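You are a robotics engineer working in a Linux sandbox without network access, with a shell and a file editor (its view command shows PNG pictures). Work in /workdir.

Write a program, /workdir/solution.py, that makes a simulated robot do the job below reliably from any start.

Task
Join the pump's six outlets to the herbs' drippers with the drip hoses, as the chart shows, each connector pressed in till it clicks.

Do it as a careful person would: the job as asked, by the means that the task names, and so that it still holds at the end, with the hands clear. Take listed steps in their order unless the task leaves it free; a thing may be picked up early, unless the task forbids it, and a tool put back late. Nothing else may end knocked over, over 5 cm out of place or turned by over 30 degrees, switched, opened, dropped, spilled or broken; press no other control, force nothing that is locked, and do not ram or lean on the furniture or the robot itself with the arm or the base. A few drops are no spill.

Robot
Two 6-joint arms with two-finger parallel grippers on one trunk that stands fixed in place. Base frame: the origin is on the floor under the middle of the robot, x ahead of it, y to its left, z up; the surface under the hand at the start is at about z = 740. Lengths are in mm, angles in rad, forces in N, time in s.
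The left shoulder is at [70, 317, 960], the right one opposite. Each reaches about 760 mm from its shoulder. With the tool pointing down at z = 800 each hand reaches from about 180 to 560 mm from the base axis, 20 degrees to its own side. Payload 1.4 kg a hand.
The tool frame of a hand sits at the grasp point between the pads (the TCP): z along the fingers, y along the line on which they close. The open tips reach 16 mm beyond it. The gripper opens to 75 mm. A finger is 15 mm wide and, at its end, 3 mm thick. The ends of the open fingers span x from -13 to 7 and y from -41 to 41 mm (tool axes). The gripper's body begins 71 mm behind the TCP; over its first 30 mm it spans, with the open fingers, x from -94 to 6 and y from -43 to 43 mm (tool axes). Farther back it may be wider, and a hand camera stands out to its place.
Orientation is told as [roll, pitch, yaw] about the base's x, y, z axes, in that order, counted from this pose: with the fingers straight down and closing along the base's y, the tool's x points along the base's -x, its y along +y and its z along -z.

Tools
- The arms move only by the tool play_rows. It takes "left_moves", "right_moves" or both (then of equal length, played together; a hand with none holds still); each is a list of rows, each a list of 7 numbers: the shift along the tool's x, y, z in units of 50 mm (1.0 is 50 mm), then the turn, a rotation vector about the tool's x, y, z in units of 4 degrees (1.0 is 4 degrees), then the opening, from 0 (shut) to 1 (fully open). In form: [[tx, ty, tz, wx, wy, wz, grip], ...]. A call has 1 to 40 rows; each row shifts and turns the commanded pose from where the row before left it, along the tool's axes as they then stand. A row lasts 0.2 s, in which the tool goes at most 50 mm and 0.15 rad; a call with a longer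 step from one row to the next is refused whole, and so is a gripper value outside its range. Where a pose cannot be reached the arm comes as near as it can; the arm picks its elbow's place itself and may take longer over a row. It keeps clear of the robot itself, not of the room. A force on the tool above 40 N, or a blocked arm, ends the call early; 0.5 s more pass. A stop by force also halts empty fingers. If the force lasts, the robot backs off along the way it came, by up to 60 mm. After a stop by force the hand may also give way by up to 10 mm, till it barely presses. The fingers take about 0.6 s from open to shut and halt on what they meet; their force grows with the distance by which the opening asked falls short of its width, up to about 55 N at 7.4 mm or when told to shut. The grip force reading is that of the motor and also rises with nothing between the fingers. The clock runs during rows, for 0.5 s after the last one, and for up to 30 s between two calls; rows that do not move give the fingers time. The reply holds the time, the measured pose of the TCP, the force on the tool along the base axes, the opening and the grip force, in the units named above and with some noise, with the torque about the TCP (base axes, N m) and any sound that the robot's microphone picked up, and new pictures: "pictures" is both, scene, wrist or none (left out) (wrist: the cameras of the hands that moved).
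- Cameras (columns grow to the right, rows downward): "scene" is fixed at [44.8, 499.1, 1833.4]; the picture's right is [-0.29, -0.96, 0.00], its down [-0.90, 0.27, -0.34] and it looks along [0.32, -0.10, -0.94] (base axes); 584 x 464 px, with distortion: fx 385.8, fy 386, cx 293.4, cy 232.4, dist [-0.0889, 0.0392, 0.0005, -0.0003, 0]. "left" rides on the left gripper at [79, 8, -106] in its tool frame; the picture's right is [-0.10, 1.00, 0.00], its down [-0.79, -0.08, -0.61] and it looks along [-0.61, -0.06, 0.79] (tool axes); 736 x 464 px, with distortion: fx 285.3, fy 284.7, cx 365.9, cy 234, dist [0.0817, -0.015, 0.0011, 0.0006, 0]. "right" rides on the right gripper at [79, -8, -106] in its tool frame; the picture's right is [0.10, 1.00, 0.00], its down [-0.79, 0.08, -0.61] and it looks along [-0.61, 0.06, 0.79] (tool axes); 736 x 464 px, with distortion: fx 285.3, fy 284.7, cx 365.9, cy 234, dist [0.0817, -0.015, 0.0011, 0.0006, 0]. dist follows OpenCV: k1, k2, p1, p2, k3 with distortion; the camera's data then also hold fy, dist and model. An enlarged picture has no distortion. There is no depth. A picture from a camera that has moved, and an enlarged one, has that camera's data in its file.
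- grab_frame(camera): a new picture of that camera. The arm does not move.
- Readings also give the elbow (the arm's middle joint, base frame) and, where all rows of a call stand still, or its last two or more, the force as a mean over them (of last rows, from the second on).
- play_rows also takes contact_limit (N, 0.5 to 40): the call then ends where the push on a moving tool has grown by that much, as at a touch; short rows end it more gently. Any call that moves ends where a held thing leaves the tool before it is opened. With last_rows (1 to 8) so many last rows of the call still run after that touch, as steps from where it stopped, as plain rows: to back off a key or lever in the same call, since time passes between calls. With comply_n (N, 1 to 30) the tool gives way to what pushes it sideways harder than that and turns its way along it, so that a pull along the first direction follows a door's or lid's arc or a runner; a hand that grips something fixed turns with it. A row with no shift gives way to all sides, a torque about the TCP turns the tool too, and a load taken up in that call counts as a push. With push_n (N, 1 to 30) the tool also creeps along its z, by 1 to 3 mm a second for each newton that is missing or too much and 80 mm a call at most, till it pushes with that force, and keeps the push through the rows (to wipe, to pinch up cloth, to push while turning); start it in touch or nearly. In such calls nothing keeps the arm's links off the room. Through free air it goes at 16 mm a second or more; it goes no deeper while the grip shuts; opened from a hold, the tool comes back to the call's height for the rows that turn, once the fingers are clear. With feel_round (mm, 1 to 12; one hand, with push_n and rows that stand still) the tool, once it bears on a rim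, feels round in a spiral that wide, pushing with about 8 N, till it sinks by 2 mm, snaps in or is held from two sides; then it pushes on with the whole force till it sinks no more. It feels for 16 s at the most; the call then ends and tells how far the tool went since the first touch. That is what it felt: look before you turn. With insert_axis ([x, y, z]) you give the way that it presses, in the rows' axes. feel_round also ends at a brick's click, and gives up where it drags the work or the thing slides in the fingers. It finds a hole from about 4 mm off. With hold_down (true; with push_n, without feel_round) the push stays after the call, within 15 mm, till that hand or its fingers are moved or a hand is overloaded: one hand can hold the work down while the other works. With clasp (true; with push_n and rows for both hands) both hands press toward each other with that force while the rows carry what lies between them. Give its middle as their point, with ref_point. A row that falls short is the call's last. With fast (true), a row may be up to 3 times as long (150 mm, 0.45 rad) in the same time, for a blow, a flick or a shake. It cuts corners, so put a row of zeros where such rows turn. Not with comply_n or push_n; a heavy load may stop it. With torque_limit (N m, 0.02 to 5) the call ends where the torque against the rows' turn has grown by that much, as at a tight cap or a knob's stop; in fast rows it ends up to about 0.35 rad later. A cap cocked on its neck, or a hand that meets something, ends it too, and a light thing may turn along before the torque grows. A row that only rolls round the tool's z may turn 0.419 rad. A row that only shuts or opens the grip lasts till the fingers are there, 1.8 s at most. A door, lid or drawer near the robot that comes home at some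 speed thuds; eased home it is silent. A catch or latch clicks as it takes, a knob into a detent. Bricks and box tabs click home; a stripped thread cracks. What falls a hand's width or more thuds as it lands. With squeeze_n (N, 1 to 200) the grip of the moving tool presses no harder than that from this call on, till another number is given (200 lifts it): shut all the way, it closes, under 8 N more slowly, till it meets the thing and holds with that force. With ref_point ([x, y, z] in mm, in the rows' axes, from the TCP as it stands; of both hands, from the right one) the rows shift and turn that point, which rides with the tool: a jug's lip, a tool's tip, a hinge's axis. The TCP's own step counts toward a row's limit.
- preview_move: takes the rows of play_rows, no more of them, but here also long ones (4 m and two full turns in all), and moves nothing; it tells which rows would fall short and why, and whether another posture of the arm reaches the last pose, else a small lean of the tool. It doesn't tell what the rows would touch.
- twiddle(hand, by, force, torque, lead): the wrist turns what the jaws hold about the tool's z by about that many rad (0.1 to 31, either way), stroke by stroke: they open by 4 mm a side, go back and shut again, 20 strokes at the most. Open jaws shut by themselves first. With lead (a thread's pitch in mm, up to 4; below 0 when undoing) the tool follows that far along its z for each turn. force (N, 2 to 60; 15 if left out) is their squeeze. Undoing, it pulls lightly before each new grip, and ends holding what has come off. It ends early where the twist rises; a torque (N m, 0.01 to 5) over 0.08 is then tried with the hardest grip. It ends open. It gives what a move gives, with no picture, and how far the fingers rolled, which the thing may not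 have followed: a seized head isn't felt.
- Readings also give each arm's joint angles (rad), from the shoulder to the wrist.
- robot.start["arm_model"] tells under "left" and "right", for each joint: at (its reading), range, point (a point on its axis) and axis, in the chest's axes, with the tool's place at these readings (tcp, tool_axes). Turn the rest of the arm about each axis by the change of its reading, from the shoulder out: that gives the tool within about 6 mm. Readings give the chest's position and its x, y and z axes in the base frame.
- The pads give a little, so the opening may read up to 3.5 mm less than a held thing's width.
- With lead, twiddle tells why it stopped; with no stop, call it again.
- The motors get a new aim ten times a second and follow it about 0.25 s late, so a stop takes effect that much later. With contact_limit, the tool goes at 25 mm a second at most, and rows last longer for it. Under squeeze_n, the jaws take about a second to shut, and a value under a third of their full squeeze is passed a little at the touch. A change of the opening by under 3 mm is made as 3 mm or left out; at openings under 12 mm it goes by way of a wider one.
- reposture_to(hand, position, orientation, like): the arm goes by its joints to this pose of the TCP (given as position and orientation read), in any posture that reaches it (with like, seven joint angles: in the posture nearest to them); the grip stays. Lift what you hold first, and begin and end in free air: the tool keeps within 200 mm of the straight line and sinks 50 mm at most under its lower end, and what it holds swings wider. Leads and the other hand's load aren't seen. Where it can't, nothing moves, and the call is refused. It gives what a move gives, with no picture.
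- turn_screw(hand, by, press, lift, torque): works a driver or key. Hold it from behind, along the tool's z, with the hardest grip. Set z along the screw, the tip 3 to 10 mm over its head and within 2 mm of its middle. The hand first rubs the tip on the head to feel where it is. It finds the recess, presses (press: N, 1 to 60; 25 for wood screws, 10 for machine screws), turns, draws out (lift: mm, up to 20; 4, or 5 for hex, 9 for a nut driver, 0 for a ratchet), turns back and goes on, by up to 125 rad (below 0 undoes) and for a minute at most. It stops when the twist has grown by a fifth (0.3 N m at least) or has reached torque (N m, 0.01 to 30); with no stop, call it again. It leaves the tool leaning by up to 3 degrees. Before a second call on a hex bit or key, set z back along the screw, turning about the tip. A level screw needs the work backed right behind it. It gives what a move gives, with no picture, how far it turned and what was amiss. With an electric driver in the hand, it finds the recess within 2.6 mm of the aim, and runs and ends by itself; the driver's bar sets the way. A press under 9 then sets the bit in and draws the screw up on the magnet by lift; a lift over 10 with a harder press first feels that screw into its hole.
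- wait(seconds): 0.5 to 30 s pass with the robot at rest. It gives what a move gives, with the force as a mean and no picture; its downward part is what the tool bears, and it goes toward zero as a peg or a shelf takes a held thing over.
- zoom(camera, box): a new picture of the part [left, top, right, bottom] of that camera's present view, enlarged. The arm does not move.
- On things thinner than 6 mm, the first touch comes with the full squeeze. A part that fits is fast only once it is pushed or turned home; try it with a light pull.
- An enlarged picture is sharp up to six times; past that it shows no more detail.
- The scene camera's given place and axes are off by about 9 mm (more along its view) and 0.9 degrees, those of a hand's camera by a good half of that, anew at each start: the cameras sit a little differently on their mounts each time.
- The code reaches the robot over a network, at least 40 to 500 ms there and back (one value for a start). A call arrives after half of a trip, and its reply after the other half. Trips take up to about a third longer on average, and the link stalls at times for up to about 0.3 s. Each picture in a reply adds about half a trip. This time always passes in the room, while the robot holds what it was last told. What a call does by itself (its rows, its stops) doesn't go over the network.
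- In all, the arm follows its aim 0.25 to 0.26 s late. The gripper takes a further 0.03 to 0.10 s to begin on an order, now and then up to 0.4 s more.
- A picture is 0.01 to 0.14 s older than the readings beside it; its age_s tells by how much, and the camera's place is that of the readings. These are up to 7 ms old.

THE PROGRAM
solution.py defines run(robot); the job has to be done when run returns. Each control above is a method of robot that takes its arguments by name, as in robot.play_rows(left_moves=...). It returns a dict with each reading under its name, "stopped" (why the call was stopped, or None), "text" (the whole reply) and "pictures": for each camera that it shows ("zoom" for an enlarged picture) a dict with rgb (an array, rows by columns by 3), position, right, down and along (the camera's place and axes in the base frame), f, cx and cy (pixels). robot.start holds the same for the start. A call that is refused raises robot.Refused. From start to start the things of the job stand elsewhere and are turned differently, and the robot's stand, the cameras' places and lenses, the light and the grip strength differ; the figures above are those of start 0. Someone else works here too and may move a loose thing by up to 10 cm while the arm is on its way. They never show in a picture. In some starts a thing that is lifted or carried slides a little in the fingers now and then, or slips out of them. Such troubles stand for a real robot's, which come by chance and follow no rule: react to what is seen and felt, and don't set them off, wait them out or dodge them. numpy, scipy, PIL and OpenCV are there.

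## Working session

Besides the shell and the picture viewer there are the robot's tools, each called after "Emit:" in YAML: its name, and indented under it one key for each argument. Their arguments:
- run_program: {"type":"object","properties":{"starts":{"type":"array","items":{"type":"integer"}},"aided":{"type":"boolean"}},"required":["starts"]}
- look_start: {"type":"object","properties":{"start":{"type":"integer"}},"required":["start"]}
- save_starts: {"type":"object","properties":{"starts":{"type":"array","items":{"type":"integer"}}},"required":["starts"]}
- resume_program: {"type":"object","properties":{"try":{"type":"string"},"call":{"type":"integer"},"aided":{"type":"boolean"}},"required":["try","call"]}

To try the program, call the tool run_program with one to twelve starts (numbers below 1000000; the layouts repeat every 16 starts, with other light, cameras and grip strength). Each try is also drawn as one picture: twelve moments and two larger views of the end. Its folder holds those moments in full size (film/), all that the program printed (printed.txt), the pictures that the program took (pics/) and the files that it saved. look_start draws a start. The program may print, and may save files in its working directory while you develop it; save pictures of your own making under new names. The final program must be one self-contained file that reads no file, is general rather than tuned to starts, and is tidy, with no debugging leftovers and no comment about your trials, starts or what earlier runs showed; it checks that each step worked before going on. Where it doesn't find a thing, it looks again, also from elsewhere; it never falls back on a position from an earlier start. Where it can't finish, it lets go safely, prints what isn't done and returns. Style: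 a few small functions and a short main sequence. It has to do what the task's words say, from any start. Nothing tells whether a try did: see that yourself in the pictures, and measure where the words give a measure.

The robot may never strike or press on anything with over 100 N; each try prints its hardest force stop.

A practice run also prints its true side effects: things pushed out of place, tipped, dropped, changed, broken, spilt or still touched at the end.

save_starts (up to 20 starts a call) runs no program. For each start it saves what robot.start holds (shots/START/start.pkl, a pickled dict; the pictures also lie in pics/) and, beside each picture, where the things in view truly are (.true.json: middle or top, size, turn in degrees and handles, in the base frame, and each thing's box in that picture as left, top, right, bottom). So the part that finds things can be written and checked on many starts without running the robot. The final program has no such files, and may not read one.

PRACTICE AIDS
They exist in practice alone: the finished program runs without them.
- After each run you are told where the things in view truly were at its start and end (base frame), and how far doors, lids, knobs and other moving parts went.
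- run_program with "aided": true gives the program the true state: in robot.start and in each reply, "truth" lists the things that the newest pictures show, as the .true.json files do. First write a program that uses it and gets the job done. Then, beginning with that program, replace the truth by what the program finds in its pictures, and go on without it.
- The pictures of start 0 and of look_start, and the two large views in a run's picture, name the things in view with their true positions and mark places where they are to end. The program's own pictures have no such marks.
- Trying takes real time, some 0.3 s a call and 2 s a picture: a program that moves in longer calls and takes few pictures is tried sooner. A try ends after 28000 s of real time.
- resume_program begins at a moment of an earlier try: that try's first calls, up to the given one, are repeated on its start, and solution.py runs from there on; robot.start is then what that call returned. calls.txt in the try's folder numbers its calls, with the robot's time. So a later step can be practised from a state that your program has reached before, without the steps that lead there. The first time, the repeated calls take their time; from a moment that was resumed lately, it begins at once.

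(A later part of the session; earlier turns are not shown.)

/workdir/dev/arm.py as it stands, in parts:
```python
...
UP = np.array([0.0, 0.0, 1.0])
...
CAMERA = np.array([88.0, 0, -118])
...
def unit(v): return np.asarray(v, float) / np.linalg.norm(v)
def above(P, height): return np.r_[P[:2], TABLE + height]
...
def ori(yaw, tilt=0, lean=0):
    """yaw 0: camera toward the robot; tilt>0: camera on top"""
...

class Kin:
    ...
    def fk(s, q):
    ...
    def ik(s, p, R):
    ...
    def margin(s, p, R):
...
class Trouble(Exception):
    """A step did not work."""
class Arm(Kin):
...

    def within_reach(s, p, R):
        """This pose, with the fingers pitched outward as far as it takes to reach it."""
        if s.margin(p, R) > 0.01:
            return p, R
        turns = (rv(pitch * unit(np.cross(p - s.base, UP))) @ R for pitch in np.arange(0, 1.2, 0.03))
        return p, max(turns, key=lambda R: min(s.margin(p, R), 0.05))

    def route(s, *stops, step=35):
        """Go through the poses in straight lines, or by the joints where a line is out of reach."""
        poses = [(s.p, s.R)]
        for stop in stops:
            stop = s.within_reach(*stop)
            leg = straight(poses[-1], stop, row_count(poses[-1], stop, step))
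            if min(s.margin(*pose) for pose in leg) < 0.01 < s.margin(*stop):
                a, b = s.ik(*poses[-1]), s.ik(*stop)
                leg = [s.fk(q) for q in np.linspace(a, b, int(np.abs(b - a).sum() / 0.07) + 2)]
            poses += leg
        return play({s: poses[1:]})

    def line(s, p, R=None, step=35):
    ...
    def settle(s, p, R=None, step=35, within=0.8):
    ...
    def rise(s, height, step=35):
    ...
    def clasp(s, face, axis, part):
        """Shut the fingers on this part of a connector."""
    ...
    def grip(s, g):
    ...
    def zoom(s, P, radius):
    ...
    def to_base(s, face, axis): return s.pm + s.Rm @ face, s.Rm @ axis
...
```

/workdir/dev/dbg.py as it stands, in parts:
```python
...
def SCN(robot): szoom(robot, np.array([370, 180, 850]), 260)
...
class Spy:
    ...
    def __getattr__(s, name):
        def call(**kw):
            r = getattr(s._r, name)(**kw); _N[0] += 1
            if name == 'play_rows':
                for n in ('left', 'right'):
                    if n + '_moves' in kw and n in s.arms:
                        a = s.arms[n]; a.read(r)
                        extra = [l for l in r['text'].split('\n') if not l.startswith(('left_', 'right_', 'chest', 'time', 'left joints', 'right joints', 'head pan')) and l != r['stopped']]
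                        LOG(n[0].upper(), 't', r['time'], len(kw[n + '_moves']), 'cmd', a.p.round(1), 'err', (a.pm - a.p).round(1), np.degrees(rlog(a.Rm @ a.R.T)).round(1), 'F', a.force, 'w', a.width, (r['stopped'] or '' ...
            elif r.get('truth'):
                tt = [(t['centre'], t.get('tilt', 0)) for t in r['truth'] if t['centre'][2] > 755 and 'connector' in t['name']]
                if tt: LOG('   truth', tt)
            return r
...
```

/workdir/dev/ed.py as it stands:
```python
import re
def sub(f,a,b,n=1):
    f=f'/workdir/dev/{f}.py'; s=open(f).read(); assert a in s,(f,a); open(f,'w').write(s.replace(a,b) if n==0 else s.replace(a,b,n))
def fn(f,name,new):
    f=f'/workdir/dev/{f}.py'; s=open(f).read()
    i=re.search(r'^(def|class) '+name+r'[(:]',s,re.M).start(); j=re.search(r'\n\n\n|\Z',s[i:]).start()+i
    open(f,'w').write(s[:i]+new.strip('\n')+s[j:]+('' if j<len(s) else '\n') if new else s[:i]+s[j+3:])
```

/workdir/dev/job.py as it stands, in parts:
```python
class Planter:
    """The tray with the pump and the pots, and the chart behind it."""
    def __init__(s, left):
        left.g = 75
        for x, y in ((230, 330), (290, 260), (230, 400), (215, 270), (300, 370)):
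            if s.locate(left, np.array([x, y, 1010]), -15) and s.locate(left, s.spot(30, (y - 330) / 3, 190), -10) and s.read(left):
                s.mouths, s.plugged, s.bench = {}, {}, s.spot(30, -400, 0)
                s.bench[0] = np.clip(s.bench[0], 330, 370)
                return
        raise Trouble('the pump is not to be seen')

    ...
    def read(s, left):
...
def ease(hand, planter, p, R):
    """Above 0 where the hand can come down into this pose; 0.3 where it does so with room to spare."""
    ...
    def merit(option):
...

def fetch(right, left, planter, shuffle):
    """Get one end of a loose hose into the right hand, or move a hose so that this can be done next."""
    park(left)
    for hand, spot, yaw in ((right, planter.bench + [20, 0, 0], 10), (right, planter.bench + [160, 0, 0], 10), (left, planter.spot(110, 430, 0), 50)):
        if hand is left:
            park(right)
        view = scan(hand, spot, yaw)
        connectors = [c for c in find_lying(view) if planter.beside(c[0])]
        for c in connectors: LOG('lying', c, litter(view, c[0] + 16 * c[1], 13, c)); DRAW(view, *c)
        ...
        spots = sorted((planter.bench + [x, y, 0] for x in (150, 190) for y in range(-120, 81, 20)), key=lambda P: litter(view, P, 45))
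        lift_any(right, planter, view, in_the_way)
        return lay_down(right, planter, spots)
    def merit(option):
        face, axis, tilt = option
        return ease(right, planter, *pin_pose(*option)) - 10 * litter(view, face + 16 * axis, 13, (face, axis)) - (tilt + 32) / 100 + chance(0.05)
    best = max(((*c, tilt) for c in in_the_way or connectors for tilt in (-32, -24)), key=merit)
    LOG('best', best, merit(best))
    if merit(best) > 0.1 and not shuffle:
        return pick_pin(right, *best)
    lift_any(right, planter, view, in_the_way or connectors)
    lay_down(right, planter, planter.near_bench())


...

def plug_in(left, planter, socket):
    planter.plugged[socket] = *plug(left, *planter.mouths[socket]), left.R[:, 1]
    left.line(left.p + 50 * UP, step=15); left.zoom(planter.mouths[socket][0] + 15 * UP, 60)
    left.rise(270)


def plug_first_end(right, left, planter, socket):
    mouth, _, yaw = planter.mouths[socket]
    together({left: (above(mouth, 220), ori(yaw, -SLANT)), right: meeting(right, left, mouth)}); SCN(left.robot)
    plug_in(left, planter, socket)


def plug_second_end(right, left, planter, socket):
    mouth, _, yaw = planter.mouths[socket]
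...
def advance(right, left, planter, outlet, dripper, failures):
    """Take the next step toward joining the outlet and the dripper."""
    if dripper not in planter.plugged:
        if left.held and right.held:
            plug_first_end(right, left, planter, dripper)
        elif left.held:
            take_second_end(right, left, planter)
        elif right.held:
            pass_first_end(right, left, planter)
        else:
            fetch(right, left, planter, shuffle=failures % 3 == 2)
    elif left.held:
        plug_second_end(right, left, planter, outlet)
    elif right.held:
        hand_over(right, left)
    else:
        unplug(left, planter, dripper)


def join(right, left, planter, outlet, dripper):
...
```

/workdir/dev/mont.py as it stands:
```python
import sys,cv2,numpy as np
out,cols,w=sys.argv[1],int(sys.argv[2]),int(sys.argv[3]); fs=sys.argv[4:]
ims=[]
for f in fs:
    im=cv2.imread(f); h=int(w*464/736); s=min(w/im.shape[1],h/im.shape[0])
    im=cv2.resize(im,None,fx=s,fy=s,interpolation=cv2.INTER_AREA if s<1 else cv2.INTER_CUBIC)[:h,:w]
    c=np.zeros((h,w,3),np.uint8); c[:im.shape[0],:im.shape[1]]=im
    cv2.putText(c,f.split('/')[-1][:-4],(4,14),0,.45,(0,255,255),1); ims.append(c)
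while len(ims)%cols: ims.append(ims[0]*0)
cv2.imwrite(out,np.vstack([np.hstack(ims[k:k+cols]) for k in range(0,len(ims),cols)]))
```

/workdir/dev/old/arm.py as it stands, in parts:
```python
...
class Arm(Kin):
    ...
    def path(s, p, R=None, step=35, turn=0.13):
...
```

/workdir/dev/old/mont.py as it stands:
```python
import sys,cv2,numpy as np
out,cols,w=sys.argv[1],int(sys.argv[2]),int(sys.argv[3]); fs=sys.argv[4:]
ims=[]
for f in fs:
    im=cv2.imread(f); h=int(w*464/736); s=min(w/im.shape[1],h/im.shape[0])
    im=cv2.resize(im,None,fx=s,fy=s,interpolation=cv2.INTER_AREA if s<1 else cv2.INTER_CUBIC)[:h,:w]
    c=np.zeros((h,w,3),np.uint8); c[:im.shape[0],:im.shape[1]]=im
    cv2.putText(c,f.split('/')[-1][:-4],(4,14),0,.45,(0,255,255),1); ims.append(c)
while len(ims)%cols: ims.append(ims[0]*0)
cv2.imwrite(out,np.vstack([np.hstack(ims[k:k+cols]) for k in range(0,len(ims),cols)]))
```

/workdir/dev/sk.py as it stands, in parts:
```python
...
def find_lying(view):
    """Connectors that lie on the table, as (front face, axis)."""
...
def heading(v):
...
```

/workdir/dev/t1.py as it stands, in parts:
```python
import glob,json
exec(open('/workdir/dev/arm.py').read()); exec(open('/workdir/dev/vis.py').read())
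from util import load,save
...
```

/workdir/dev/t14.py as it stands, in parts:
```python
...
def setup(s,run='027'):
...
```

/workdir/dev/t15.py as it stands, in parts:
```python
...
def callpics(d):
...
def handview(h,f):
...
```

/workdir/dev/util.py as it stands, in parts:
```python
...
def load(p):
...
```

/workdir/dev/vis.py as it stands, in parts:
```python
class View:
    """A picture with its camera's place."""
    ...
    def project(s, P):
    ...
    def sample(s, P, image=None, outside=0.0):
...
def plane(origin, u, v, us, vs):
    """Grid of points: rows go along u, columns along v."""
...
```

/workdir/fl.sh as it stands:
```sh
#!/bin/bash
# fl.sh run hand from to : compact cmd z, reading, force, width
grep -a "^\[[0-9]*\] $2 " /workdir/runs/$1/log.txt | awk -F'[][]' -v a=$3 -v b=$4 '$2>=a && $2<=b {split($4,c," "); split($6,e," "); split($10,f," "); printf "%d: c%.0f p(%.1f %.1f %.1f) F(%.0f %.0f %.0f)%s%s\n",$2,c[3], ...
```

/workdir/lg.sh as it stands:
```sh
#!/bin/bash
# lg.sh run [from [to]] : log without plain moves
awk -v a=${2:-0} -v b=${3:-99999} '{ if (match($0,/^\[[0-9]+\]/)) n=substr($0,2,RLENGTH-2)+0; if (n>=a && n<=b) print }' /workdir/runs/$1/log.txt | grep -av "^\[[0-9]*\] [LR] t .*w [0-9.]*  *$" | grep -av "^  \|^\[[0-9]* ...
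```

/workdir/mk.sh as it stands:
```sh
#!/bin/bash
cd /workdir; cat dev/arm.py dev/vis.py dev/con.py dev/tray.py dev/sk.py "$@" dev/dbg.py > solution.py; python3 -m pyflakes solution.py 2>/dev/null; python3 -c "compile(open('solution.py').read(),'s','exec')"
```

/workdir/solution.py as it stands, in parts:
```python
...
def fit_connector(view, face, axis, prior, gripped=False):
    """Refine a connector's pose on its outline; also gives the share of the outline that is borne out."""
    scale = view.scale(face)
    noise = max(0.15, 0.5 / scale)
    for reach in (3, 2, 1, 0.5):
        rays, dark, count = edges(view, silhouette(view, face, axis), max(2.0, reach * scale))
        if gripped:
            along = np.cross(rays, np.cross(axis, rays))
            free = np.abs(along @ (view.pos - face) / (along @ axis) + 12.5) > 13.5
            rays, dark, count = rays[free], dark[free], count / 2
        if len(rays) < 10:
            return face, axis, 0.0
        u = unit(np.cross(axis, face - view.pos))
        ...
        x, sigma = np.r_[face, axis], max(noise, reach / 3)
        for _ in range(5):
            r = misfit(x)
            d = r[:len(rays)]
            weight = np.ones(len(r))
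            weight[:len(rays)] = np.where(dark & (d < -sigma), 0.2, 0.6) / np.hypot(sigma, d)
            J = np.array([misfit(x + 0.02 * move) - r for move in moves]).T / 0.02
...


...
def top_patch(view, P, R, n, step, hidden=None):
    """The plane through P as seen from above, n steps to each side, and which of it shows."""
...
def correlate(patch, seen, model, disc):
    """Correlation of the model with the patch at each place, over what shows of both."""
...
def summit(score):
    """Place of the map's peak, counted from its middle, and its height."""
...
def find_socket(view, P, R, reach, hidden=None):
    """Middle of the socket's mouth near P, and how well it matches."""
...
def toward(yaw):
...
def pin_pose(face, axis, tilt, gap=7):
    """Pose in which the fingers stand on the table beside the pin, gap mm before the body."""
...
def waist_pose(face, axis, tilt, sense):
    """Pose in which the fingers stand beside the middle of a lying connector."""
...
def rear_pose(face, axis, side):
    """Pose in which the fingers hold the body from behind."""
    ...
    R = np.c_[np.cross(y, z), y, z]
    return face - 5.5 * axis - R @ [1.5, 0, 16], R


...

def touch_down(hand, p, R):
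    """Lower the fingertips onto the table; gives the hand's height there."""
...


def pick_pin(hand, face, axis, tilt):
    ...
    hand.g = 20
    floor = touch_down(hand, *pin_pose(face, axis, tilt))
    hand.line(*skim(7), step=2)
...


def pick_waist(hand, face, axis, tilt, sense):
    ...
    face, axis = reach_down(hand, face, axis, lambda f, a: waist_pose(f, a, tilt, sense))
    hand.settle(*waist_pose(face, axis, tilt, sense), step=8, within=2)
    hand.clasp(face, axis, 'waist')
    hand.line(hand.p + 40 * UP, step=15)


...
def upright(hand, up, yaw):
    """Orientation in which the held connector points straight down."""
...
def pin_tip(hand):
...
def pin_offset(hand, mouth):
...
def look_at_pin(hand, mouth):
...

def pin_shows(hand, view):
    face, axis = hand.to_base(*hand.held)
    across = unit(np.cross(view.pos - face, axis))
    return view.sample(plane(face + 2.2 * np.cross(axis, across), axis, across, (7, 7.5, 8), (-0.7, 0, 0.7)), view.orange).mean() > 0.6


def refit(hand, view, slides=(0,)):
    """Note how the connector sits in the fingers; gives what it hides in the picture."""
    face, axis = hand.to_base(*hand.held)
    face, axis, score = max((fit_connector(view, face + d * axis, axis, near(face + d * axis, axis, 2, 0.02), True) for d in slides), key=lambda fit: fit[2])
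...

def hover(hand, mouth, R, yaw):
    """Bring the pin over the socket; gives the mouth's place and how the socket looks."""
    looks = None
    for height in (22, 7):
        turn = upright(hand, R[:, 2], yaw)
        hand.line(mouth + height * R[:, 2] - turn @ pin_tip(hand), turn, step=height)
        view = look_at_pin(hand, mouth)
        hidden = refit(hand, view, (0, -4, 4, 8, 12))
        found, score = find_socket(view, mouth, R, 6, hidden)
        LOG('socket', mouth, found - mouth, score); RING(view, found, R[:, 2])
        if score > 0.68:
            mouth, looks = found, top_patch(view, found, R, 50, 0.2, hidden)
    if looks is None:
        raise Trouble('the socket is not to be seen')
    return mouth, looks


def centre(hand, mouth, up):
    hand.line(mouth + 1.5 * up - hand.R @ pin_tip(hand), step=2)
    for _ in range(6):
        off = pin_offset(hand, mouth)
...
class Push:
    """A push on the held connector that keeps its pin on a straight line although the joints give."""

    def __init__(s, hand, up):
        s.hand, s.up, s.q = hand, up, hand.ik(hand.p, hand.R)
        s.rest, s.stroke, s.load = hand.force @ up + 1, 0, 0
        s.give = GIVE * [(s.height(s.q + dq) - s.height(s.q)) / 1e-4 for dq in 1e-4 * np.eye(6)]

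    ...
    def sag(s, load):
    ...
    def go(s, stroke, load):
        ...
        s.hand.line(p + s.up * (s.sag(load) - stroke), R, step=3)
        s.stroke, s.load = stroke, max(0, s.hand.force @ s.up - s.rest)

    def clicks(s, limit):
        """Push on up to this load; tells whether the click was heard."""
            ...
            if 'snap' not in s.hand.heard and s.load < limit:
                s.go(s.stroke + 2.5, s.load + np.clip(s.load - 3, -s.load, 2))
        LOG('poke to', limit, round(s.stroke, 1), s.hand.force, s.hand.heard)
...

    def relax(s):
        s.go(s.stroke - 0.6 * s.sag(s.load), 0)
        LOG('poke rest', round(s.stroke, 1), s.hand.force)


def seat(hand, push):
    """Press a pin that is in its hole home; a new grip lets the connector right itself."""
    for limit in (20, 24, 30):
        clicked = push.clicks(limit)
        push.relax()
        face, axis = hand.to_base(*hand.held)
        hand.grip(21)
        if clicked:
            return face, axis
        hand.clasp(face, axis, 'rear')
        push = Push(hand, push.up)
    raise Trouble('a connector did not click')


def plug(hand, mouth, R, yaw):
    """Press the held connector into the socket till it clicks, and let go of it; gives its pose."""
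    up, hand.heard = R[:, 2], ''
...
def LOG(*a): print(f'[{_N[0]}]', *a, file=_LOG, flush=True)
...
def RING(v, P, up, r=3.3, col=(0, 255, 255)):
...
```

View /workdir/tmp/m.jpg

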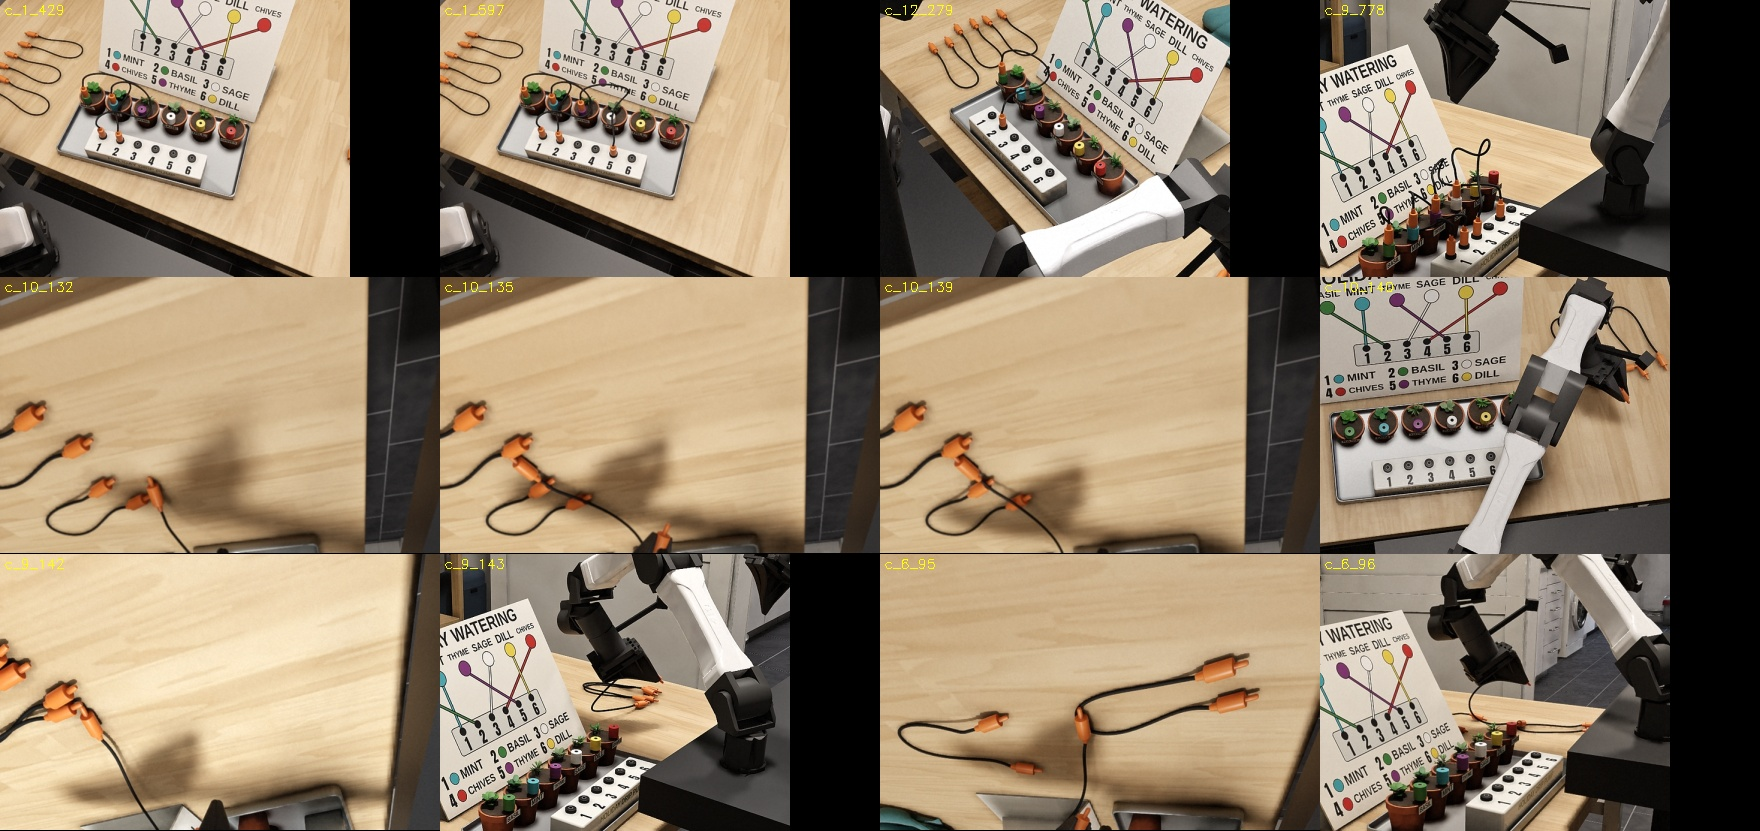

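```bash
cd /workdir; for s in 1 3 6 9 10 12; do python3 - <<E
import re,numpy as np
L=open('runs/028_start$s/log.txt',errors='ignore').read().split('\n')
def nums(m): return [float(v) for v in re.findall(r'-?\d+\.\d*(?:e-?\d+)?',m)]
ly={};out=[]
for l in L:
    if not l.startswith('['): continue
    n=int(l[1:l.index(']')])
    if ' lying ' in l: ly.setdefault(n,[]).append(np.array(nums(l)[:6]))
    if ' best ' in l:
        b=np.array(nums(l)[:6]); o=sorted([c for c in ly[n] if np.linalg.norm(c[:3]-b[:3])>1],key=lambda c:np.linalg.norm(c[:3]-b[:3]))
        out.append(f'{n} m{nums(l)[-1]:.2f} hdg{np.degrees(np.arctan2(b[4],b[3])):.0f} '+str([round(float(np.cross(-b[3:6],c[:3]-b[:3])[2])) for c in o[:2]]))
print($s,' | '.join(out))
E
done; python3 dev/cp.py 028_start9 3 560 d609 d789 d962 1:d608 12:d360 10:d109 2>/dev/null; grep -a " best " runs/028_start{9,1,12,10}/log.txt | cut -d' ' -f1 | tr '\n' ' ' | sed 's/runs.028_start//g; s/.log.txt//g'
```

```text
1 77 m0.35 hdg173 [39, -114] | 257 m0.32 hdg-161 [-40, -45] | 432 m0.32 hdg-152 [106] | 623 m0.06 hdg-70 [-41] | 640 m0.34 hdg-139 [-52] | 807 m0.27 hdg137 [56] | 900 m0.31 hdg-162 [42]
3 41 m0.18 hdg-164 [40, -83] | 177 m0.32 hdg-117 [-7, -142] | 261 m0.34 hdg169 [-42, 18]
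6 58 m0.31 hdg-164 [40, -22] | 211 m0.27 hdg126 [-59, 110]
9 75 m-10.43 hdg160 [] | 92 m0.30 hdg-142 [-28] | 106 m0.35 hdg-142 [-28] | 286 m0.33 hdg-61 [-30] | 443 m0.34 hdg-167 [] | 601 m0.30 hdg174 [44] | 804 m0.34 hdg-54 [-24] | 977 m0.30 hdg-85 [51] | 1356 m-0.02 hdg-157 [28] | 1373 m0.35 hdg-149 [35]
10 69 m-0.68 hdg179 [-36, 19] | 86 m-0.53 hdg-160 [-31, -82] | 103 m0.31 hdg-128 [-30, -85] | 251 m0.31 hdg-159 [-47, -101] | 409 m0.35 hdg-164 [-49] | 492 m0.31 hdg-103 [-128]
12 92 m0.27 hdg-177 [41, -147] | 282 m0.30 hdg-149 [34] | 366 m0.31 hdg-123 [] | 380 m0.31 hdg-123 [] | 394 m0.33 hdg-123 [] | 410 m0.29 hdg-153 [-58] | 604 m0.30 hdg-127 [-114]
9:[75] 9:[92] 9:[106] 9:[286] 9:[443] 9:[601] 9:[804] 9:[977] 9:[1356] 9:[1373] 1:[77] 1:[257] 1:[432] 1:[623] 1:[640] 1:[807] 1:[900] 12:[92] 12:[282] 12:[366] 12:[380] 12:[394] 12:[410] 12:[604] 10:[69] 10:[86] 10:[103] 10:[251] 10:[409] 10:[492] 
```

```bash
cd /workdir
./fl.sh 028_start6 R 250 254 | cut -c1-150; ./fl.sh 028_start6 R 268 272 | cut -c1-150; grep -ah "socket \[" runs/028_start9/log.txt | sed 's/.*\] \[/[/' | awk '{gsub(/[][]/,""); printf "(%.1f %.1f) %.2f\n",$1,$2,$4}' | paste - - - - - -; grep -ah "socket \[" runs/028_start{1,12}/log.txt | awk '{printf "%.2f ",$NF}'; echo
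cat > dev/t17.py <<'E'
exec(open('/workdir/dev/t15.py').read().split('if len(sys.argv)')[0])
for s in (1,3,6,9,10,12):
    L,R,pl=setup(s,'028'); d=f'028_start{s}'; cp=callpics(d); lines=open(f'/workdir/runs/{d}/log.txt',errors='ignore').read().split('\n'); out=[]
    for i,l in enumerate(lines):
        m=re.match(r'\[(\d+)\] (held|poke to 8)',l)
        if not m: continue
        n=int(m[1])
        if m[2]=='held':
            x=nums(l)
            if 'socket' in lines[i+1]: held=np.array(x[:3]),unit(x[3:6])
            continue
        if n+1 not in cp or (s==9 and n>1110): continue
        v=handview(L,cp[n+1]); f,a=L.to_base(*held); c=unit(np.cross(v.pos-f,a)); w=np.cross(a,c)
        def col(r,ss,cs): return v.sample(plane(f+r*w,a,c,ss,cs)).mean((0,1))
        def o(r,ss,cs): return v.sample(plane(f+r*w,a,c,ss,cs),v.orange).mean()
        pin=col(2.2,(7,7.5,8),(-.7,0,.7)); body=col(7,(-8,-6,-4),(-1,0,1))
        def chroma(x): return (x+3)/(x+3).sum()
        out.append(f"{n} o{o(2.2,(7,7.5,8),(-.7,0,.7)):.1f} d{np.linalg.norm(chroma(pin)-chroma(body)):.2f}"+(f" {pin.round()} {body.round()}" if s==9 and n>1000 else ''))
    print(s,' | '.join(out))
E
python3 dev/t17.py; python3 dev/cp.py 028_start6 3 560 255 273 9:d1051 2>/dev/null || grep -a "socket \[" runs/028_start9/log.txt | sed -n 21,22p
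```

```text
250: c828 p(215.8 -126.9 829.7) F(-1 -1 1) w 26.0 'stops so far: 1, the hardest at 42 N'	252: c765 p(227.6 -137.4 768.7) F(-0 -0 -0) w 26.0 'stops so 
268: c829 p(240.1 -137.5 827.0) F(-0 0 1) w 26.0 'stops so far: 2, the hardest at 47 N'	270: c766 p(250.1 -146.7 762.0) F(-0 -0 1) w 26.0 'stops so fa
(0.5 1.1) 0.88	(0.5 -0.9) 0.88	(0.6 0.4) 0.96	(1.2 0.1) 0.94	(1.0 0.2) 0.98	(0.1 -0.3) 0.95
(1.0 0.9) 0.96	(0.3 -0.6) 0.92	(0.7 -0.2) 0.93	(0.4 -1.1) 0.91	(0.2 0.6) 0.96	(0.2 -0.3) 0.95
(1.0 -0.0) 0.95	(-0.1 -0.8) 0.95	(1.2 -0.2) 0.96	(0.1 -0.6) 0.95	(0.9 -0.3) 0.98	(-0.2 -0.8) 0.97
(0.7 0.1) 0.95	(0.1 0.5) 0.90	(0.6 0.0) 0.86	(-0.1 -0.6) 0.86	(-0.2 -0.3) 0.88	(-0.0 -0.5) 0.85
0.86 0.89 0.94 0.92 0.95 0.83 0.96 0.93 0.89 0.89 0.95 0.93 0.96 0.96 0.94 0.63 0.22 0.20 0.21 0.15 0.22 0.16 0.89 0.81 0.95 0.93 0.98 0.94 0.97 0.54 0.38 0.46 
1 174 o1.0 d0.06 | 190 o0.0 d0.36 | 228 o1.0 d0.05 | 240 o0.1 d0.27 | 344 o1.0 d0.05 | 357 o0.0 d0.47 | 404 o1.0 d0.07 | 418 o0.1 d0.24 | 520 o1.1 d0.09 | 536 o0.0 d0.21 | 586 o0.1 d0.26 | 719 o0.5 d0.23 | 761 o1.0 d0.06 | 776 o0.4 d0.25
3 109 o1.1 d0.05 | 125 o0.0 d0.38
6 156 o0.0 d0.38
9 189 o0.0 d0.39 | 233 o1.0 d0.05 | 250 o0.1 d0.26 | 365 o0.0 d0.54 | 412 o1.1 d0.07 | 428 o0.1 d0.27 | 525 o0.0 d0.24 | 571 o1.0 d0.03 | 586 o0.1 d0.28 | 718 o0.4 d0.25 | 767 o0.0 d0.29 | 873 o0.4 d0.11 | 920 o1.1 d0.03 | 936 o0.1 d0.28 | 1065 o1.0 d0.20 [39.  4.  3.] [88. 37. 16.] | 1079 o0.9 d0.24 [37.  3.  2.] [76. 31. 14.] | 1091 o0.9 d0.20 [39.  4.  3.] [82. 34. 16.] | 1104 o1.0 d0.20 [39.  4.  3.] [82. 34. 16.]
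10 187 o0.0 d0.39 | 222 o1.1 d0.05 | 234 o0.0 d0.31 | 336 o0.0 d0.50 | 390 o0.0 d0.32
12 171 o1.0 d0.04 | 184 o1.0 d0.05 | 200 o0.0 d0.37 | 245 o1.0 d0.06 | 254 o0.2 d0.26 | 504 o0.0 d0.47 | 546 o1.0 d0.02 | 561 o0.0 d0.45
```

```bash
cd /workdir; sed -i "s/| sed 's\/  \*\/ \/g'/| sed \"s\/'stops so far[^']*'\/\/; s\/(the readings.*\/\/; s\/  *\/ \/g\"/" fl.sh; sed -i "s/'right joints', 'head pan'/'right joints', 'head pan', 'stops so far'/" dev/dbg.py; ./fl.sh 028_start6 R 250 254;  grep -a "^\[25[0-4]\] fit\|^\[249\] seen" runs/028_start6/log.txt | cut -c1-150; python3 dev/cp.py 028_start6 3 500 d251 d253 255
```

```text
250: c828 p(215.8 -126.9 829.7) F(-1 -1 1) w 26.0 	252: c765 p(227.6 -137.4 768.7) F(-0 -0 -0) w 26.0 	254: c748 p(231.9 -136.8 752.4) F(0 -4 9) w 19.8 stopped in row 3 (right hand): the force on the tool passed its limit at 47 N 
[249] seen (array([ 224.93, -107.48,  747.13]), array([-0.13, -0.99, -0.06])) 1.105614448370632 0.005893888
[249] seen (array([207.73, -22.42, 748.62]), array([-0.97, -0.22,  0.04])) 0.0 0.034846418
[249] seen (array([457.2 , -28.34, 731.48]), array([-0.98, -0.17, -0.05])) 0.0 0.0
[249] seen (array([473.95,  87.58, 720.78]), array([-0.92,  0.39,  0.04])) 0.0 0.0038003577
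[251] fit [ 235.   -118.45  736.39] [-0.14 -0.97 -0.19] moved [ 10.08 -10.97 -10.74] 0.92
[253] fit [ 240.61 -116.37  737.03] [-0.14 -0.97 -0.18] moved [5.6  2.09 0.64] 0.63
```

View /workdir/tmp/m.jpg

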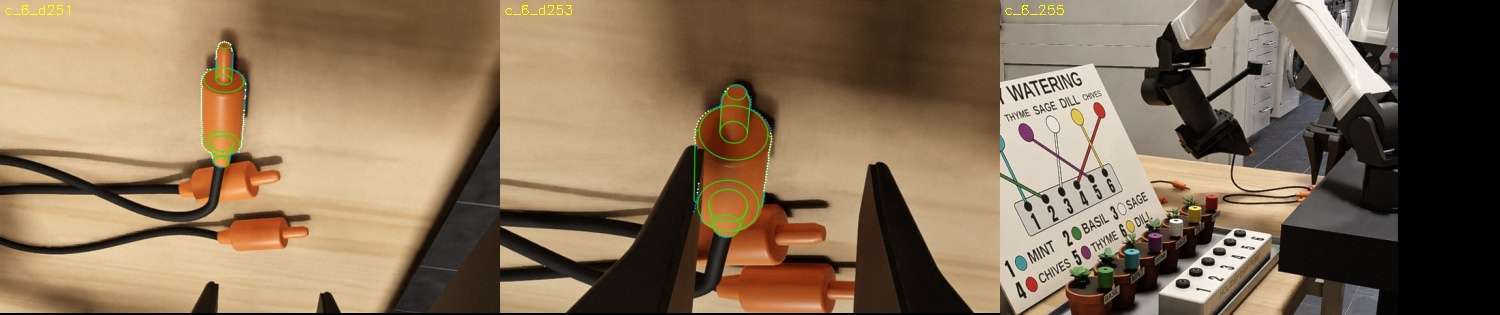

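```bash
cd /workdir; cat > dev/t18.py <<'E'
exec(open('/workdir/dev/t15.py').read().split('if len(sys.argv)')[0])
ims=[]
for s,n,p,R in ((6,255,[231.9,-136.8,752.4],ori(82,-32)),(10,462,None,None)):
    d=f'028_start{s}'; v=View(load(callpics(d)[n])); k=2.5
    if p is None:
        l=[l for l in open(f'/workdir/runs/{d}/log.txt') if l.startswith('[461] R') or l.startswith('[460] meeting')]; print(l); p=nums(l[1])[1:4]; R=ori(int(l[0].split('(')[1].split(',')[0]),-82)
    p=np.array(p); im=cv2.resize(np.uint8(255*(v.rgb/255)**.55),None,fx=k,fy=k,interpolation=cv2.INTER_CUBIC)
    def pl(P,c): cv2.polylines(im,[np.int32(v.project(np.array(P,float))*k)],True,c,1,cv2.LINE_AA)
    for z in(-71,-101): pl([p+R@[x,y,z] for x,y in((6,43),(6,-43),(-94,-43),(-94,43))],(0,255,0))
    pl([p,p+R@[-44,0,-166],p+R@CAMERA],(255,0,0))
    pl([[160,y,855] for y in(-430,430)]+[[0,430,855],[0,-430,855]],(0,255,255))
    u,w=np.int32(v.project(p+R@[-30,0,-90])*k); u=np.clip(u,350,im.shape[1]-350); ims.append(im[w-280:w+280,u-350:u+350])
cv2.imwrite('/workdir/tmp/m.jpg',np.hstack(ims)[...,::-1])
E
python3 dev/t18.py | cut -c1-300
```

```text
['[460] meeting (85, 40, 170) 0.18\n', '[461] R t 601.4 12 cmd [373.6 133.5 929.8] err [ 1.2 -1.2  0.2] [-0.1  0.1 -0.2] F [-2.  -1.4  1. ] w 3.7  \n']
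```

View /workdir/tmp/m.jpg

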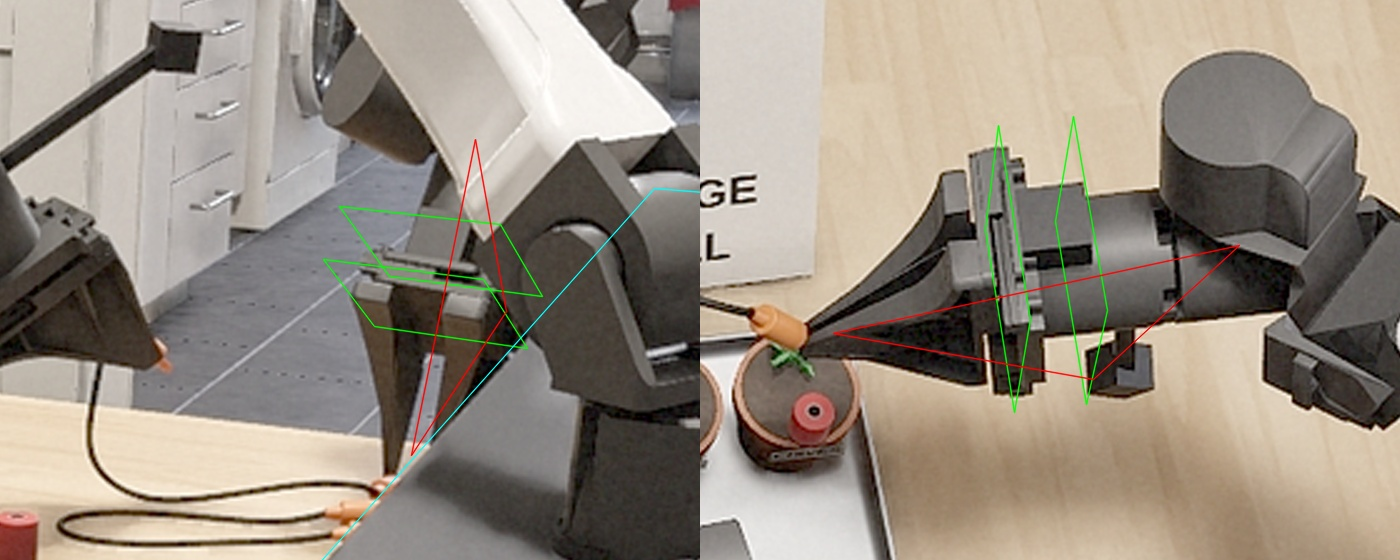

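```bash
cd /workdir; cat > tmp/e.py <<'E'
import sys; sys.path.insert(0,'/workdir/dev')
from ed import *
s=open('/workdir/dev/arm.py').read()
i,j=s.index('    def within_reach'),s.index('    def route')
s=s[:i]+'''    def within_reach(s, p, R):
        """This pose, with the hand turned as far as it takes to reach it."""
        for _ in range(40):
            q = s.ik(p, R)
            if s.margin(p, R) > 0.01:
                break
            q[3:] = np.clip(q, s.lo + 0.04, s.hi - 0.04)[3:]
            q[3] -= 0.03 * (q[2] < s.crank + 0.32)
            R = s.fk(q)[1]
        return p, R

'''+s[j:]
open('/workdir/dev/arm.py','w').write(s)
sub('sk','return face - 5.5 * axis','return face - 8.5 * axis')
fn('sk','touch_down','''
def touch_down(hand, p, R, beyond):
    """Lower the fingertips till they meet the table, at most so far beyond this pose; gives the hand's height."""
    hand.settle(p + 5 * UP, R, step=6, within=2.5)
    rest = np.clip(hand.force[2], -2, 1)
    while hand.force[2] < rest + 4.5 and hand.p[2] > p[2] - beyond:
        hand.line(hand.p - 2.6 * UP)
    return hand.pm[2]
''')
sub('sk','floor = touch_down(hand, *pin_pose(face, axis, tilt))','floor = touch_down(hand, *pin_pose(face, axis, tilt), 9)')
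sub('sk','    hand.settle(*waist_pose(face, axis, tilt, sense), step=8, within=2)\n','    touch_down(hand, *waist_pose(face, axis, tilt, sense), 0)\n')
fn('sk','pin_shows','''
def pin_shows(hand, view):
    """Whether the end of the held connector's pin is in sight, as orange as its body."""
    face, axis = hand.to_base(*hand.held)
    across = unit(np.cross(view.pos - face, axis))
    pin, body = (plane(face + radius * np.cross(axis, across), axis, across, along, (-0.7, 0, 0.7)) for radius, along in ((2.2, (7, 7.5, 8)), (7, (-8, -6, -4))))
    a, b = (view.sample(part).mean((0, 1)) + 3 for part in (pin, body))
    return view.sample(pin, view.orange).mean() > 0.65 and np.linalg.norm(a / a.sum() - b / b.sum()) < 0.145
''')
fn('sk','hover','''
def hover(hand, mouth, R, yaw):
    """Bring the pin over the socket; gives the mouth's place and how the socket looks."""
    up = R[:, 2]
    for height, sweep, enough in ((22, 0, 1), (7, 0, 0.72), (7, 15, 0.62), (7, 24, 0.5)):
        turn = upright(hand, up, yaw)
        p = mouth - turn @ pin_tip(hand)
        if sweep:
            hand.route(*((p + 3 * up + min(sweep, a / 15) * R @ toward(yaw + 90 + a), turn) for a in range(0, 631, 30)), step=8)
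        hand.line(p + height * up, turn, step=height)
        view = look_at_pin(hand, mouth)
        hidden = refit(hand, view, (0, -4, 4, 8))
        found, score = find_socket(view, mouth, R, 6, hidden)
        LOG('socket', mouth, found - mouth, score); RING(view, found, up)
        if score > min(enough, 0.68):
            mouth = found
        if score > enough:
            return mouth, top_patch(view, mouth, R, 50, 0.2, hidden)
    raise Trouble('a socket is not to be seen')
''')
sub('sk','''    def __init__(s, hand, up):
        s.hand, s.up, s.q = hand, up, hand.ik(hand.p, hand.R)
        s.rest, s.stroke, s.load = hand.force @ up + 1, 0, 0''','''    def __init__(s, hand, up):
        s.hand, s.up, s.q = hand, up, hand.ik(hand.p, hand.R)
        s.stroke, s.load = 0, 0''')
sub('sk','max(0, s.hand.force @ s.up - s.rest)','max(0, s.hand.force @ s.up - 1)')
sub('sk','s.go(s.stroke + 2.5, ','s.go(s.stroke + (2.5 if s.load < 20 else 1.5), ')
sub('sk','''        s.go(s.stroke - 0.6 * s.sag(s.load), 0)
''','''        for _ in range(5):
            if s.load > 3:
                s.go(s.stroke - max(2, 0.7 * s.sag(s.load)), 0)
''')
fn('sk','seat','''
def seat(hand, push):
    """Press a pin that is in its hole till it clicks; a new grip lets the connector right itself. Tells whether it clicked."""
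    up = push.up
    for limit in (18, 20, 23, 26, 29):
        clicked = push.clicks(limit)
        push.relax()
        if clicked:
            return True
        face = hand.to_base(*hand.held)[0] - 0.5 * up
        hand.grip(21)
        hand.settle(*rear_pose(face, -up, hand.R[:, 1]), step=2, within=1.5)
        hand.clasp(face, -up, 'rear')
        push = Push(hand, up)
    return 'snap' in hand.heard
''')
fn('sk','plug','''
def find_hole(hand, mouth, R, yaw):
    """Set the held connector's pin into the socket; gives the push that is under way."""
    up, hand.heard = R[:, 2], ''
    mouth, looks = hover(hand, mouth, R, yaw)
    for _ in range(8):
        start = centre(hand, mouth, up)
        push = Push(hand, up)
        if push.clicks(8) or not pin_shows(hand, view := look_at_pin(hand, mouth)):
            return push
        hidden = refit(hand, view)
        off = pin_offset(hand, mouth)
        place, score = summit(correlate(*top_patch(view, mouth + off, R, 85, 0.2, hidden), *looks))
        LOG('poke missed', start, off, 0.2 * place, score); RING(view, mouth + off + 0.2 * R @ place, up)
        if score > 0.5:
            mouth = mouth + 0.75 * (start + 0.2 * R @ place) + up * (up @ off + min(push.load, 10) / 4)
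        push.go(-3, 0)
    raise Trouble('a pin did not find its hole')
''')
fn('job','plug_in','''
def plug_in(left, planter, socket):
    push = find_hole(left, *planter.mouths[socket])
    planter.plugged[socket] = left.to_base(*left.held)[0] - 3 * UP, -push.up, left.R[:, 1]
    try:
        if seat(left, push):
            planter.clicked.add(socket)
        else: LOG('NOCLICK', socket)
    finally:
        left.grip(22)
    left.line(left.p + 50 * UP, step=15); left.zoom(planter.mouths[socket][0] + 15 * UP, 60)
    left.rise(270)
''')
sub('job','s.mouths, s.plugged, s.bench = {}, {},','s.mouths, s.plugged, s.clicked, s.bench = {}, {}, set(),')
sub('job','''        return ease(right, planter, *pin_pose(*option)) - 10 *''','''        return ease(right, planter, *pin_pose(*option)) + 0.12 * curls_left(face, axis, connectors) - 10 *''')
sub('job','def fetch(','''def curls_left(face, axis, connectors):
    """Whether the nearest other connector lies to the left of this one's hose."""
    others = sorted((c[0] - face for c in connectors), key=np.linalg.norm)[1:]
    return bool(others) and np.cross(others[0], axis)[2] > 0


def fetch(''')
sub('job','if merit(best) > 0.1 and not shuffle:','if merit(best) > 0.1 + 0.12 * curls_left(*best[:2], connectors) and not shuffle:')
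sub('job','shuffle=failures % 3 == 2','shuffle=failures % 2')
E
python3 tmp/e.py && ./mk.sh dev/job.py
cat > dev/res.py <<'E'
import sys,pickle,base64
# res.py RUN body.py : build solution.py that resumes with the state of RUN
st=base64.b64encode(open(f'/workdir/runs/{sys.argv[1]}/state.pkl','rb').read()).decode()
open('/workdir/tmp/res_head.py','w').write(f'''

def revive(robot, lheld=None, rheld=None):
    import pickle, base64
    d = pickle.loads(base64.b64decode("{st}"))
    left, right = Arm(robot, 'left'), Arm(robot, 'right')
    planter = Planter.__new__(Planter); planter.__dict__ = d['planter']; planter.clicked = set()
    for h in (left, right): h.offset, h.tint = d[h.name]
    if lheld: left.held, left.part, left.g = (np.array(lheld[:3]), unit(lheld[3:])), 'rear', 0
    if rheld: right.held, right.part, right.g = (np.array(rheld[:3]), unit(rheld[3:])), 'pin', 0
    return right, left, planter
''')
import os; os.system(f'cd /workdir; ./mk.sh dev/job.py tmp/res_head.py {sys.argv[2]}')
E
W=140 ./lg.sh 028_start10 120 132 | grep -av truth; grep -a "^\[1[23][0-9]\] [LR]" runs/028_start10/log.txt | cut -c1-60 | sed -n 4,9p;  W=140 ./lg.sh 028_start12 112 122 | grep -av truth
```

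```text
[120] fit [ 321.77 -115.84 925.16] [-0.42 -0.69 -0.59] moved [ 1.87 -6.25 -6. ] 0.82
[122] fit [ 319.11 -115.77 926. ] [-0.42 -0.69 -0.58] moved [-2.66 0.07 0.84] 0.84
[125] fit [ 318. -115.38 926.31] [-0.43 -0.69 -0.58] moved [-1.11 0.39 0.32] 0.83
[127] fit [ 318.03 -115.31 926.69] [-0.43 -0.69 -0.58] moved [0.03 0.07 0.37] 0.83
[127] clasp rear (([ 4.11, -0.47, 20.41]), ([0.31, 0. , 0.95]))
[132] landing (([ 261.54, -187.26, 740. ]), 45) 0.31965634
[126] L t 175.3 1 cmd [ 326.1 -102.5  941.5] err [-0.3  0.5 
[128] L t 176.8 2 cmd [ 326.1 -102.5  941.5] err [-0.4  0.4 
[129] R t 178.0 2 cmd [ 311.3 -123.7  934.1] err [-1.6  0.4 
[130] R t 179.6 5 cmd [ 272.8 -190.1  948.2] err [-0.9  0.9 
[131] R t 181.1 5 cmd [ 271.  -319.5  970. ] err [-0.4  1.  
[133] L t 184.8 14 cmd [ 275.7 -173.1  860. ] err [-0.5 -0.9
[112] fit [ 394.75 -104.81 931.02] [-0.34 -0.77 -0.54] moved [ 4.49 -0.86 2.21] 0.79
[115] fit [ 395.6 -105.41 931.99] [-0.34 -0.76 -0.56] moved [ 0.85 -0.6 0.97] 0.83
[117] fit [ 394.98 -105.54 931.74] [-0.35 -0.76 -0.55] moved [-0.62 -0.12 -0.25] 0.84
[117] clasp rear (([ 3.28, -0.22, 22.69]), ([0.32, 0. , 0.95]))
[122] landing (([ 295. , -195.87, 740. ]), 55) -0.031220298405854816
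```

```bash
cd /workdir; cat > dev/e16.py <<'E'
def run(robot):
    right, left, planter = revive(robot, [3.5,0,21,.31,0,.95])
    spot, yaw = (np.array([262,-187,740.]), 45) if left.p[0] < 360 else (np.array([295,-196,740.]), 55)
    right.g, middle = 0, spot + [75, 30, 0]
    right.line(above(middle - 175 * toward(68), 230), ori(68, -35))
    way = toward(yaw)
    for hy, off, low in ((-60, (0, 60), 160), (-30, (0, 30), 160), (-85, (20, 90), 160), (-60, (0, 60), 120), (-60, (0, 60), 160)):
        hang = spot + [*off, 0]
        left.route((above(left.p, 280), ori(10, -10)), (above(hang, 280), ori(hy, -18)), step=25)
        left.line(above(hang, low), ori(hy, -18), step=15); SCN(robot)
        left.line(above(spot + 70 * way, 120), ori(yaw, 35), step=15)
        for drag in (120, 170):
            left.line(above(spot + drag * way, 70 + .3 * drag), step=15)
            view = right.zoom(middle, 130)
            print(hy, drag, [(*np.int32(c[0] - spot)[:2].tolist(), round(heading(c[1])), round(float(c[1][2]), 2)) for c in find_lying(view) if c[0][0] < 450])
E
python3 dev/res.py 028_start10 dev/e16.py
```

```text
(no output)
```

Emit:
resume_program:
  try: "028_start10"
  call: 130
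  aided: true

```text
start 10: the program ran to its end; ended at 254 s after 44 calls; force stops 0; side effects: dp hose1 b is still touched; dp hose1 is still touched; picture: runs/029_start10/film.png
truly, at the start (base frame, mm): drip hose middle [367.0, -82.0, 745.0]; hose connector middle [276.0, -115.0, 747.0], turned 93.0 degrees; hose connector middle [273.0, -75.0, 747.0], turned 95.0 degrees; drip hose middle [356.0, 638.0, 742.0]; hose connector middle [320.0, 727.0, 747.0], turned 8.0 degrees; hose connector middle [360.0, 734.0, 747.0], turned -167.0 degrees; drip hose middle [430.0, 661.0, 742.0]; hose connector middle [405.0, 753.0, 747.0], turned 1.0 degrees; hose connector middle [445.0, 755.0, 747.0], turned -174.0 degrees; drip hose middle [507.0, 677.0, 742.0]; hose connector middle [487.0, 771.0, 747.0], turned -2.0 degrees; hose connector middle [527.0, 771.0, 747.0], turned -177.0 degrees; drip hose middle [410.0, -57.0, 743.0]; hose connector middle [322.0, -18.0, 747.0], turned 50.0 degrees; hose connector middle [346.0, 14.0, 747.0], turned -125.0 degrees; drip hose middle [469.0, -134.0, 743.0]
truly, at the end (base frame, mm): drip hose middle [369.0, -68.0, 786.0]; hose connector middle [284.0, -167.0, 747.0], turned 114.0 degrees; hose connector middle [379.0, -73.0, 855.0], turned 23.0 degrees; drip hose middle [356.0, 638.0, 742.0]; hose connector middle [320.0, 727.0, 747.0], turned 8.0 degrees; hose connector middle [360.0, 734.0, 747.0], turned -167.0 degrees; drip hose middle [430.0, 661.0, 742.0]; hose connector middle [405.0, 753.0, 747.0], turned 1.0 degrees; hose connector middle [445.0, 755.0, 747.0], turned -174.0 degrees; drip hose middle [507.0, 677.0, 742.0]; hose connector middle [487.0, 771.0, 747.0], turned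 -2.0 degrees; hose connector middle [527.0, 771.0, 747.0], turned -177.0 degrees; drip hose middle [562.0, -44.0, 743.0]; hose connector middle [489.0, -102.0, 748.0], turned 67.0 degrees; hose connector middle [464.0, -62.0, 747.0], turned 110.0 degrees; drip hose middle [571.0, -164.0, 743.0]
-60 120 [(28, 1, -158, -0.02)]
-60 170 [(49, 13, -152, -0.03)]
-30 120 [(30, -27, -147, -0.03)]
-30 170 [(53, -5, -145, -0.03)]
-85 120 [(-4, 40, -175, -0.01)]
-85 170 [(13, 40, -163, -0.01)]
-60 120 [(-16, 21, -173, -0.01)]
-60 170 [(14, 28, -159, -0.01)]
-60 120 [(-5, 6, -166, -0.02)]
-60 170 [(18, 14, -155, -0.01)]
```

Emit:
resume_program:
  try: "028_start12"
  call: 120
  aided: true

```text
start 12: the program ran to its end; ended at 280 s after 49 calls; force stops 0; side effects: dp hose5 a is still touched; picture: runs/030_start12/film.png
truly, at the start (base frame, mm): drip hose middle [502.0, -115.0, 742.0]; hose connector middle [408.0, -135.0, 747.0], turned 88.0 degrees; hose connector middle [408.0, -95.0, 747.0], turned -88.0 degrees; drip hose middle [388.0, 601.0, 742.0]; hose connector middle [377.0, 696.0, 747.0], turned -8.0 degrees; hose connector middle [417.0, 692.0, 747.0], turned 177.0 degrees; drip hose middle [467.0, 625.0, 742.0]; hose connector middle [458.0, 720.0, 747.0], turned -9.0 degrees; hose connector middle [498.0, 715.0, 747.0], turned 176.0 degrees; drip hose middle [548.0, 613.0, 742.0]; hose connector middle [528.0, 706.0, 747.0], turned -2.0 degrees; hose connector middle [568.0, 706.0, 747.0], turned -178.0 degrees; drip hose middle [545.0, 17.0, 742.0]; hose connector middle [452.0, -6.0, 747.0], turned 90.0 degrees; hose connector middle [451.0, 34.0, 747.0], turned -86.0 degrees; drip hose middle [502.0, -183.0, 742.0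]
truly, at the end (base frame, mm): drip hose middle [603.0, -102.0, 745.0]; hose connector middle [539.0, -175.0, 748.0], turned 75.0 degrees; hose connector middle [522.0, -144.0, 752.0], turned 84.0 degrees; drip hose middle [388.0, 601.0, 742.0]; hose connector middle [377.0, 696.0, 747.0], turned -8.0 degrees; hose connector middle [417.0, 692.0, 747.0], turned 177.0 degrees; hose connector middle [458.0, 720.0, 747.0], turned -9.0 degrees; hose connector middle [498.0, 715.0, 747.0], turned 176.0 degrees; hose connector middle [528.0, 706.0, 747.0], turned -2.0 degrees; hose connector middle [568.0, 706.0, 747.0], turned -178.0 degrees; drip hose middle [389.0, -49.0, 783.0]; hose connector middle [382.0, -67.0, 844.0], turned 40.0 degrees; hose connector middle [265.0, -45.0, 747.0], turned -98.0 degrees; drip hose middle [544.0, -121.0, 743.0]; hose connector middle [468.0, -172.0, 747.0], turned 107.0 degrees; hose connector middle [485.0, -185.0, 748.0], turned 71.0 degrees
-60 120 [(16, 22, -109, -0.06)]
-60 170 [(30, 60, -113, -0.04)]
-30 120 [(-50, 106, -161, -0.04)]
-30 170 [(-50, 108, -160, -0.03)]
-85 120 [(19, 212, 119, 0.01)]
-85 170 [(0, 212, 152, -0.01)]
-60 120 [(-20, 165, 155, -0.01)]
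-60 170 [(-23, 163, 172, -0.01)]
-60 120 [(-31, 164, 155, -0.0)]
-60 170 [(-34, 161, 172, -0.01)]
```

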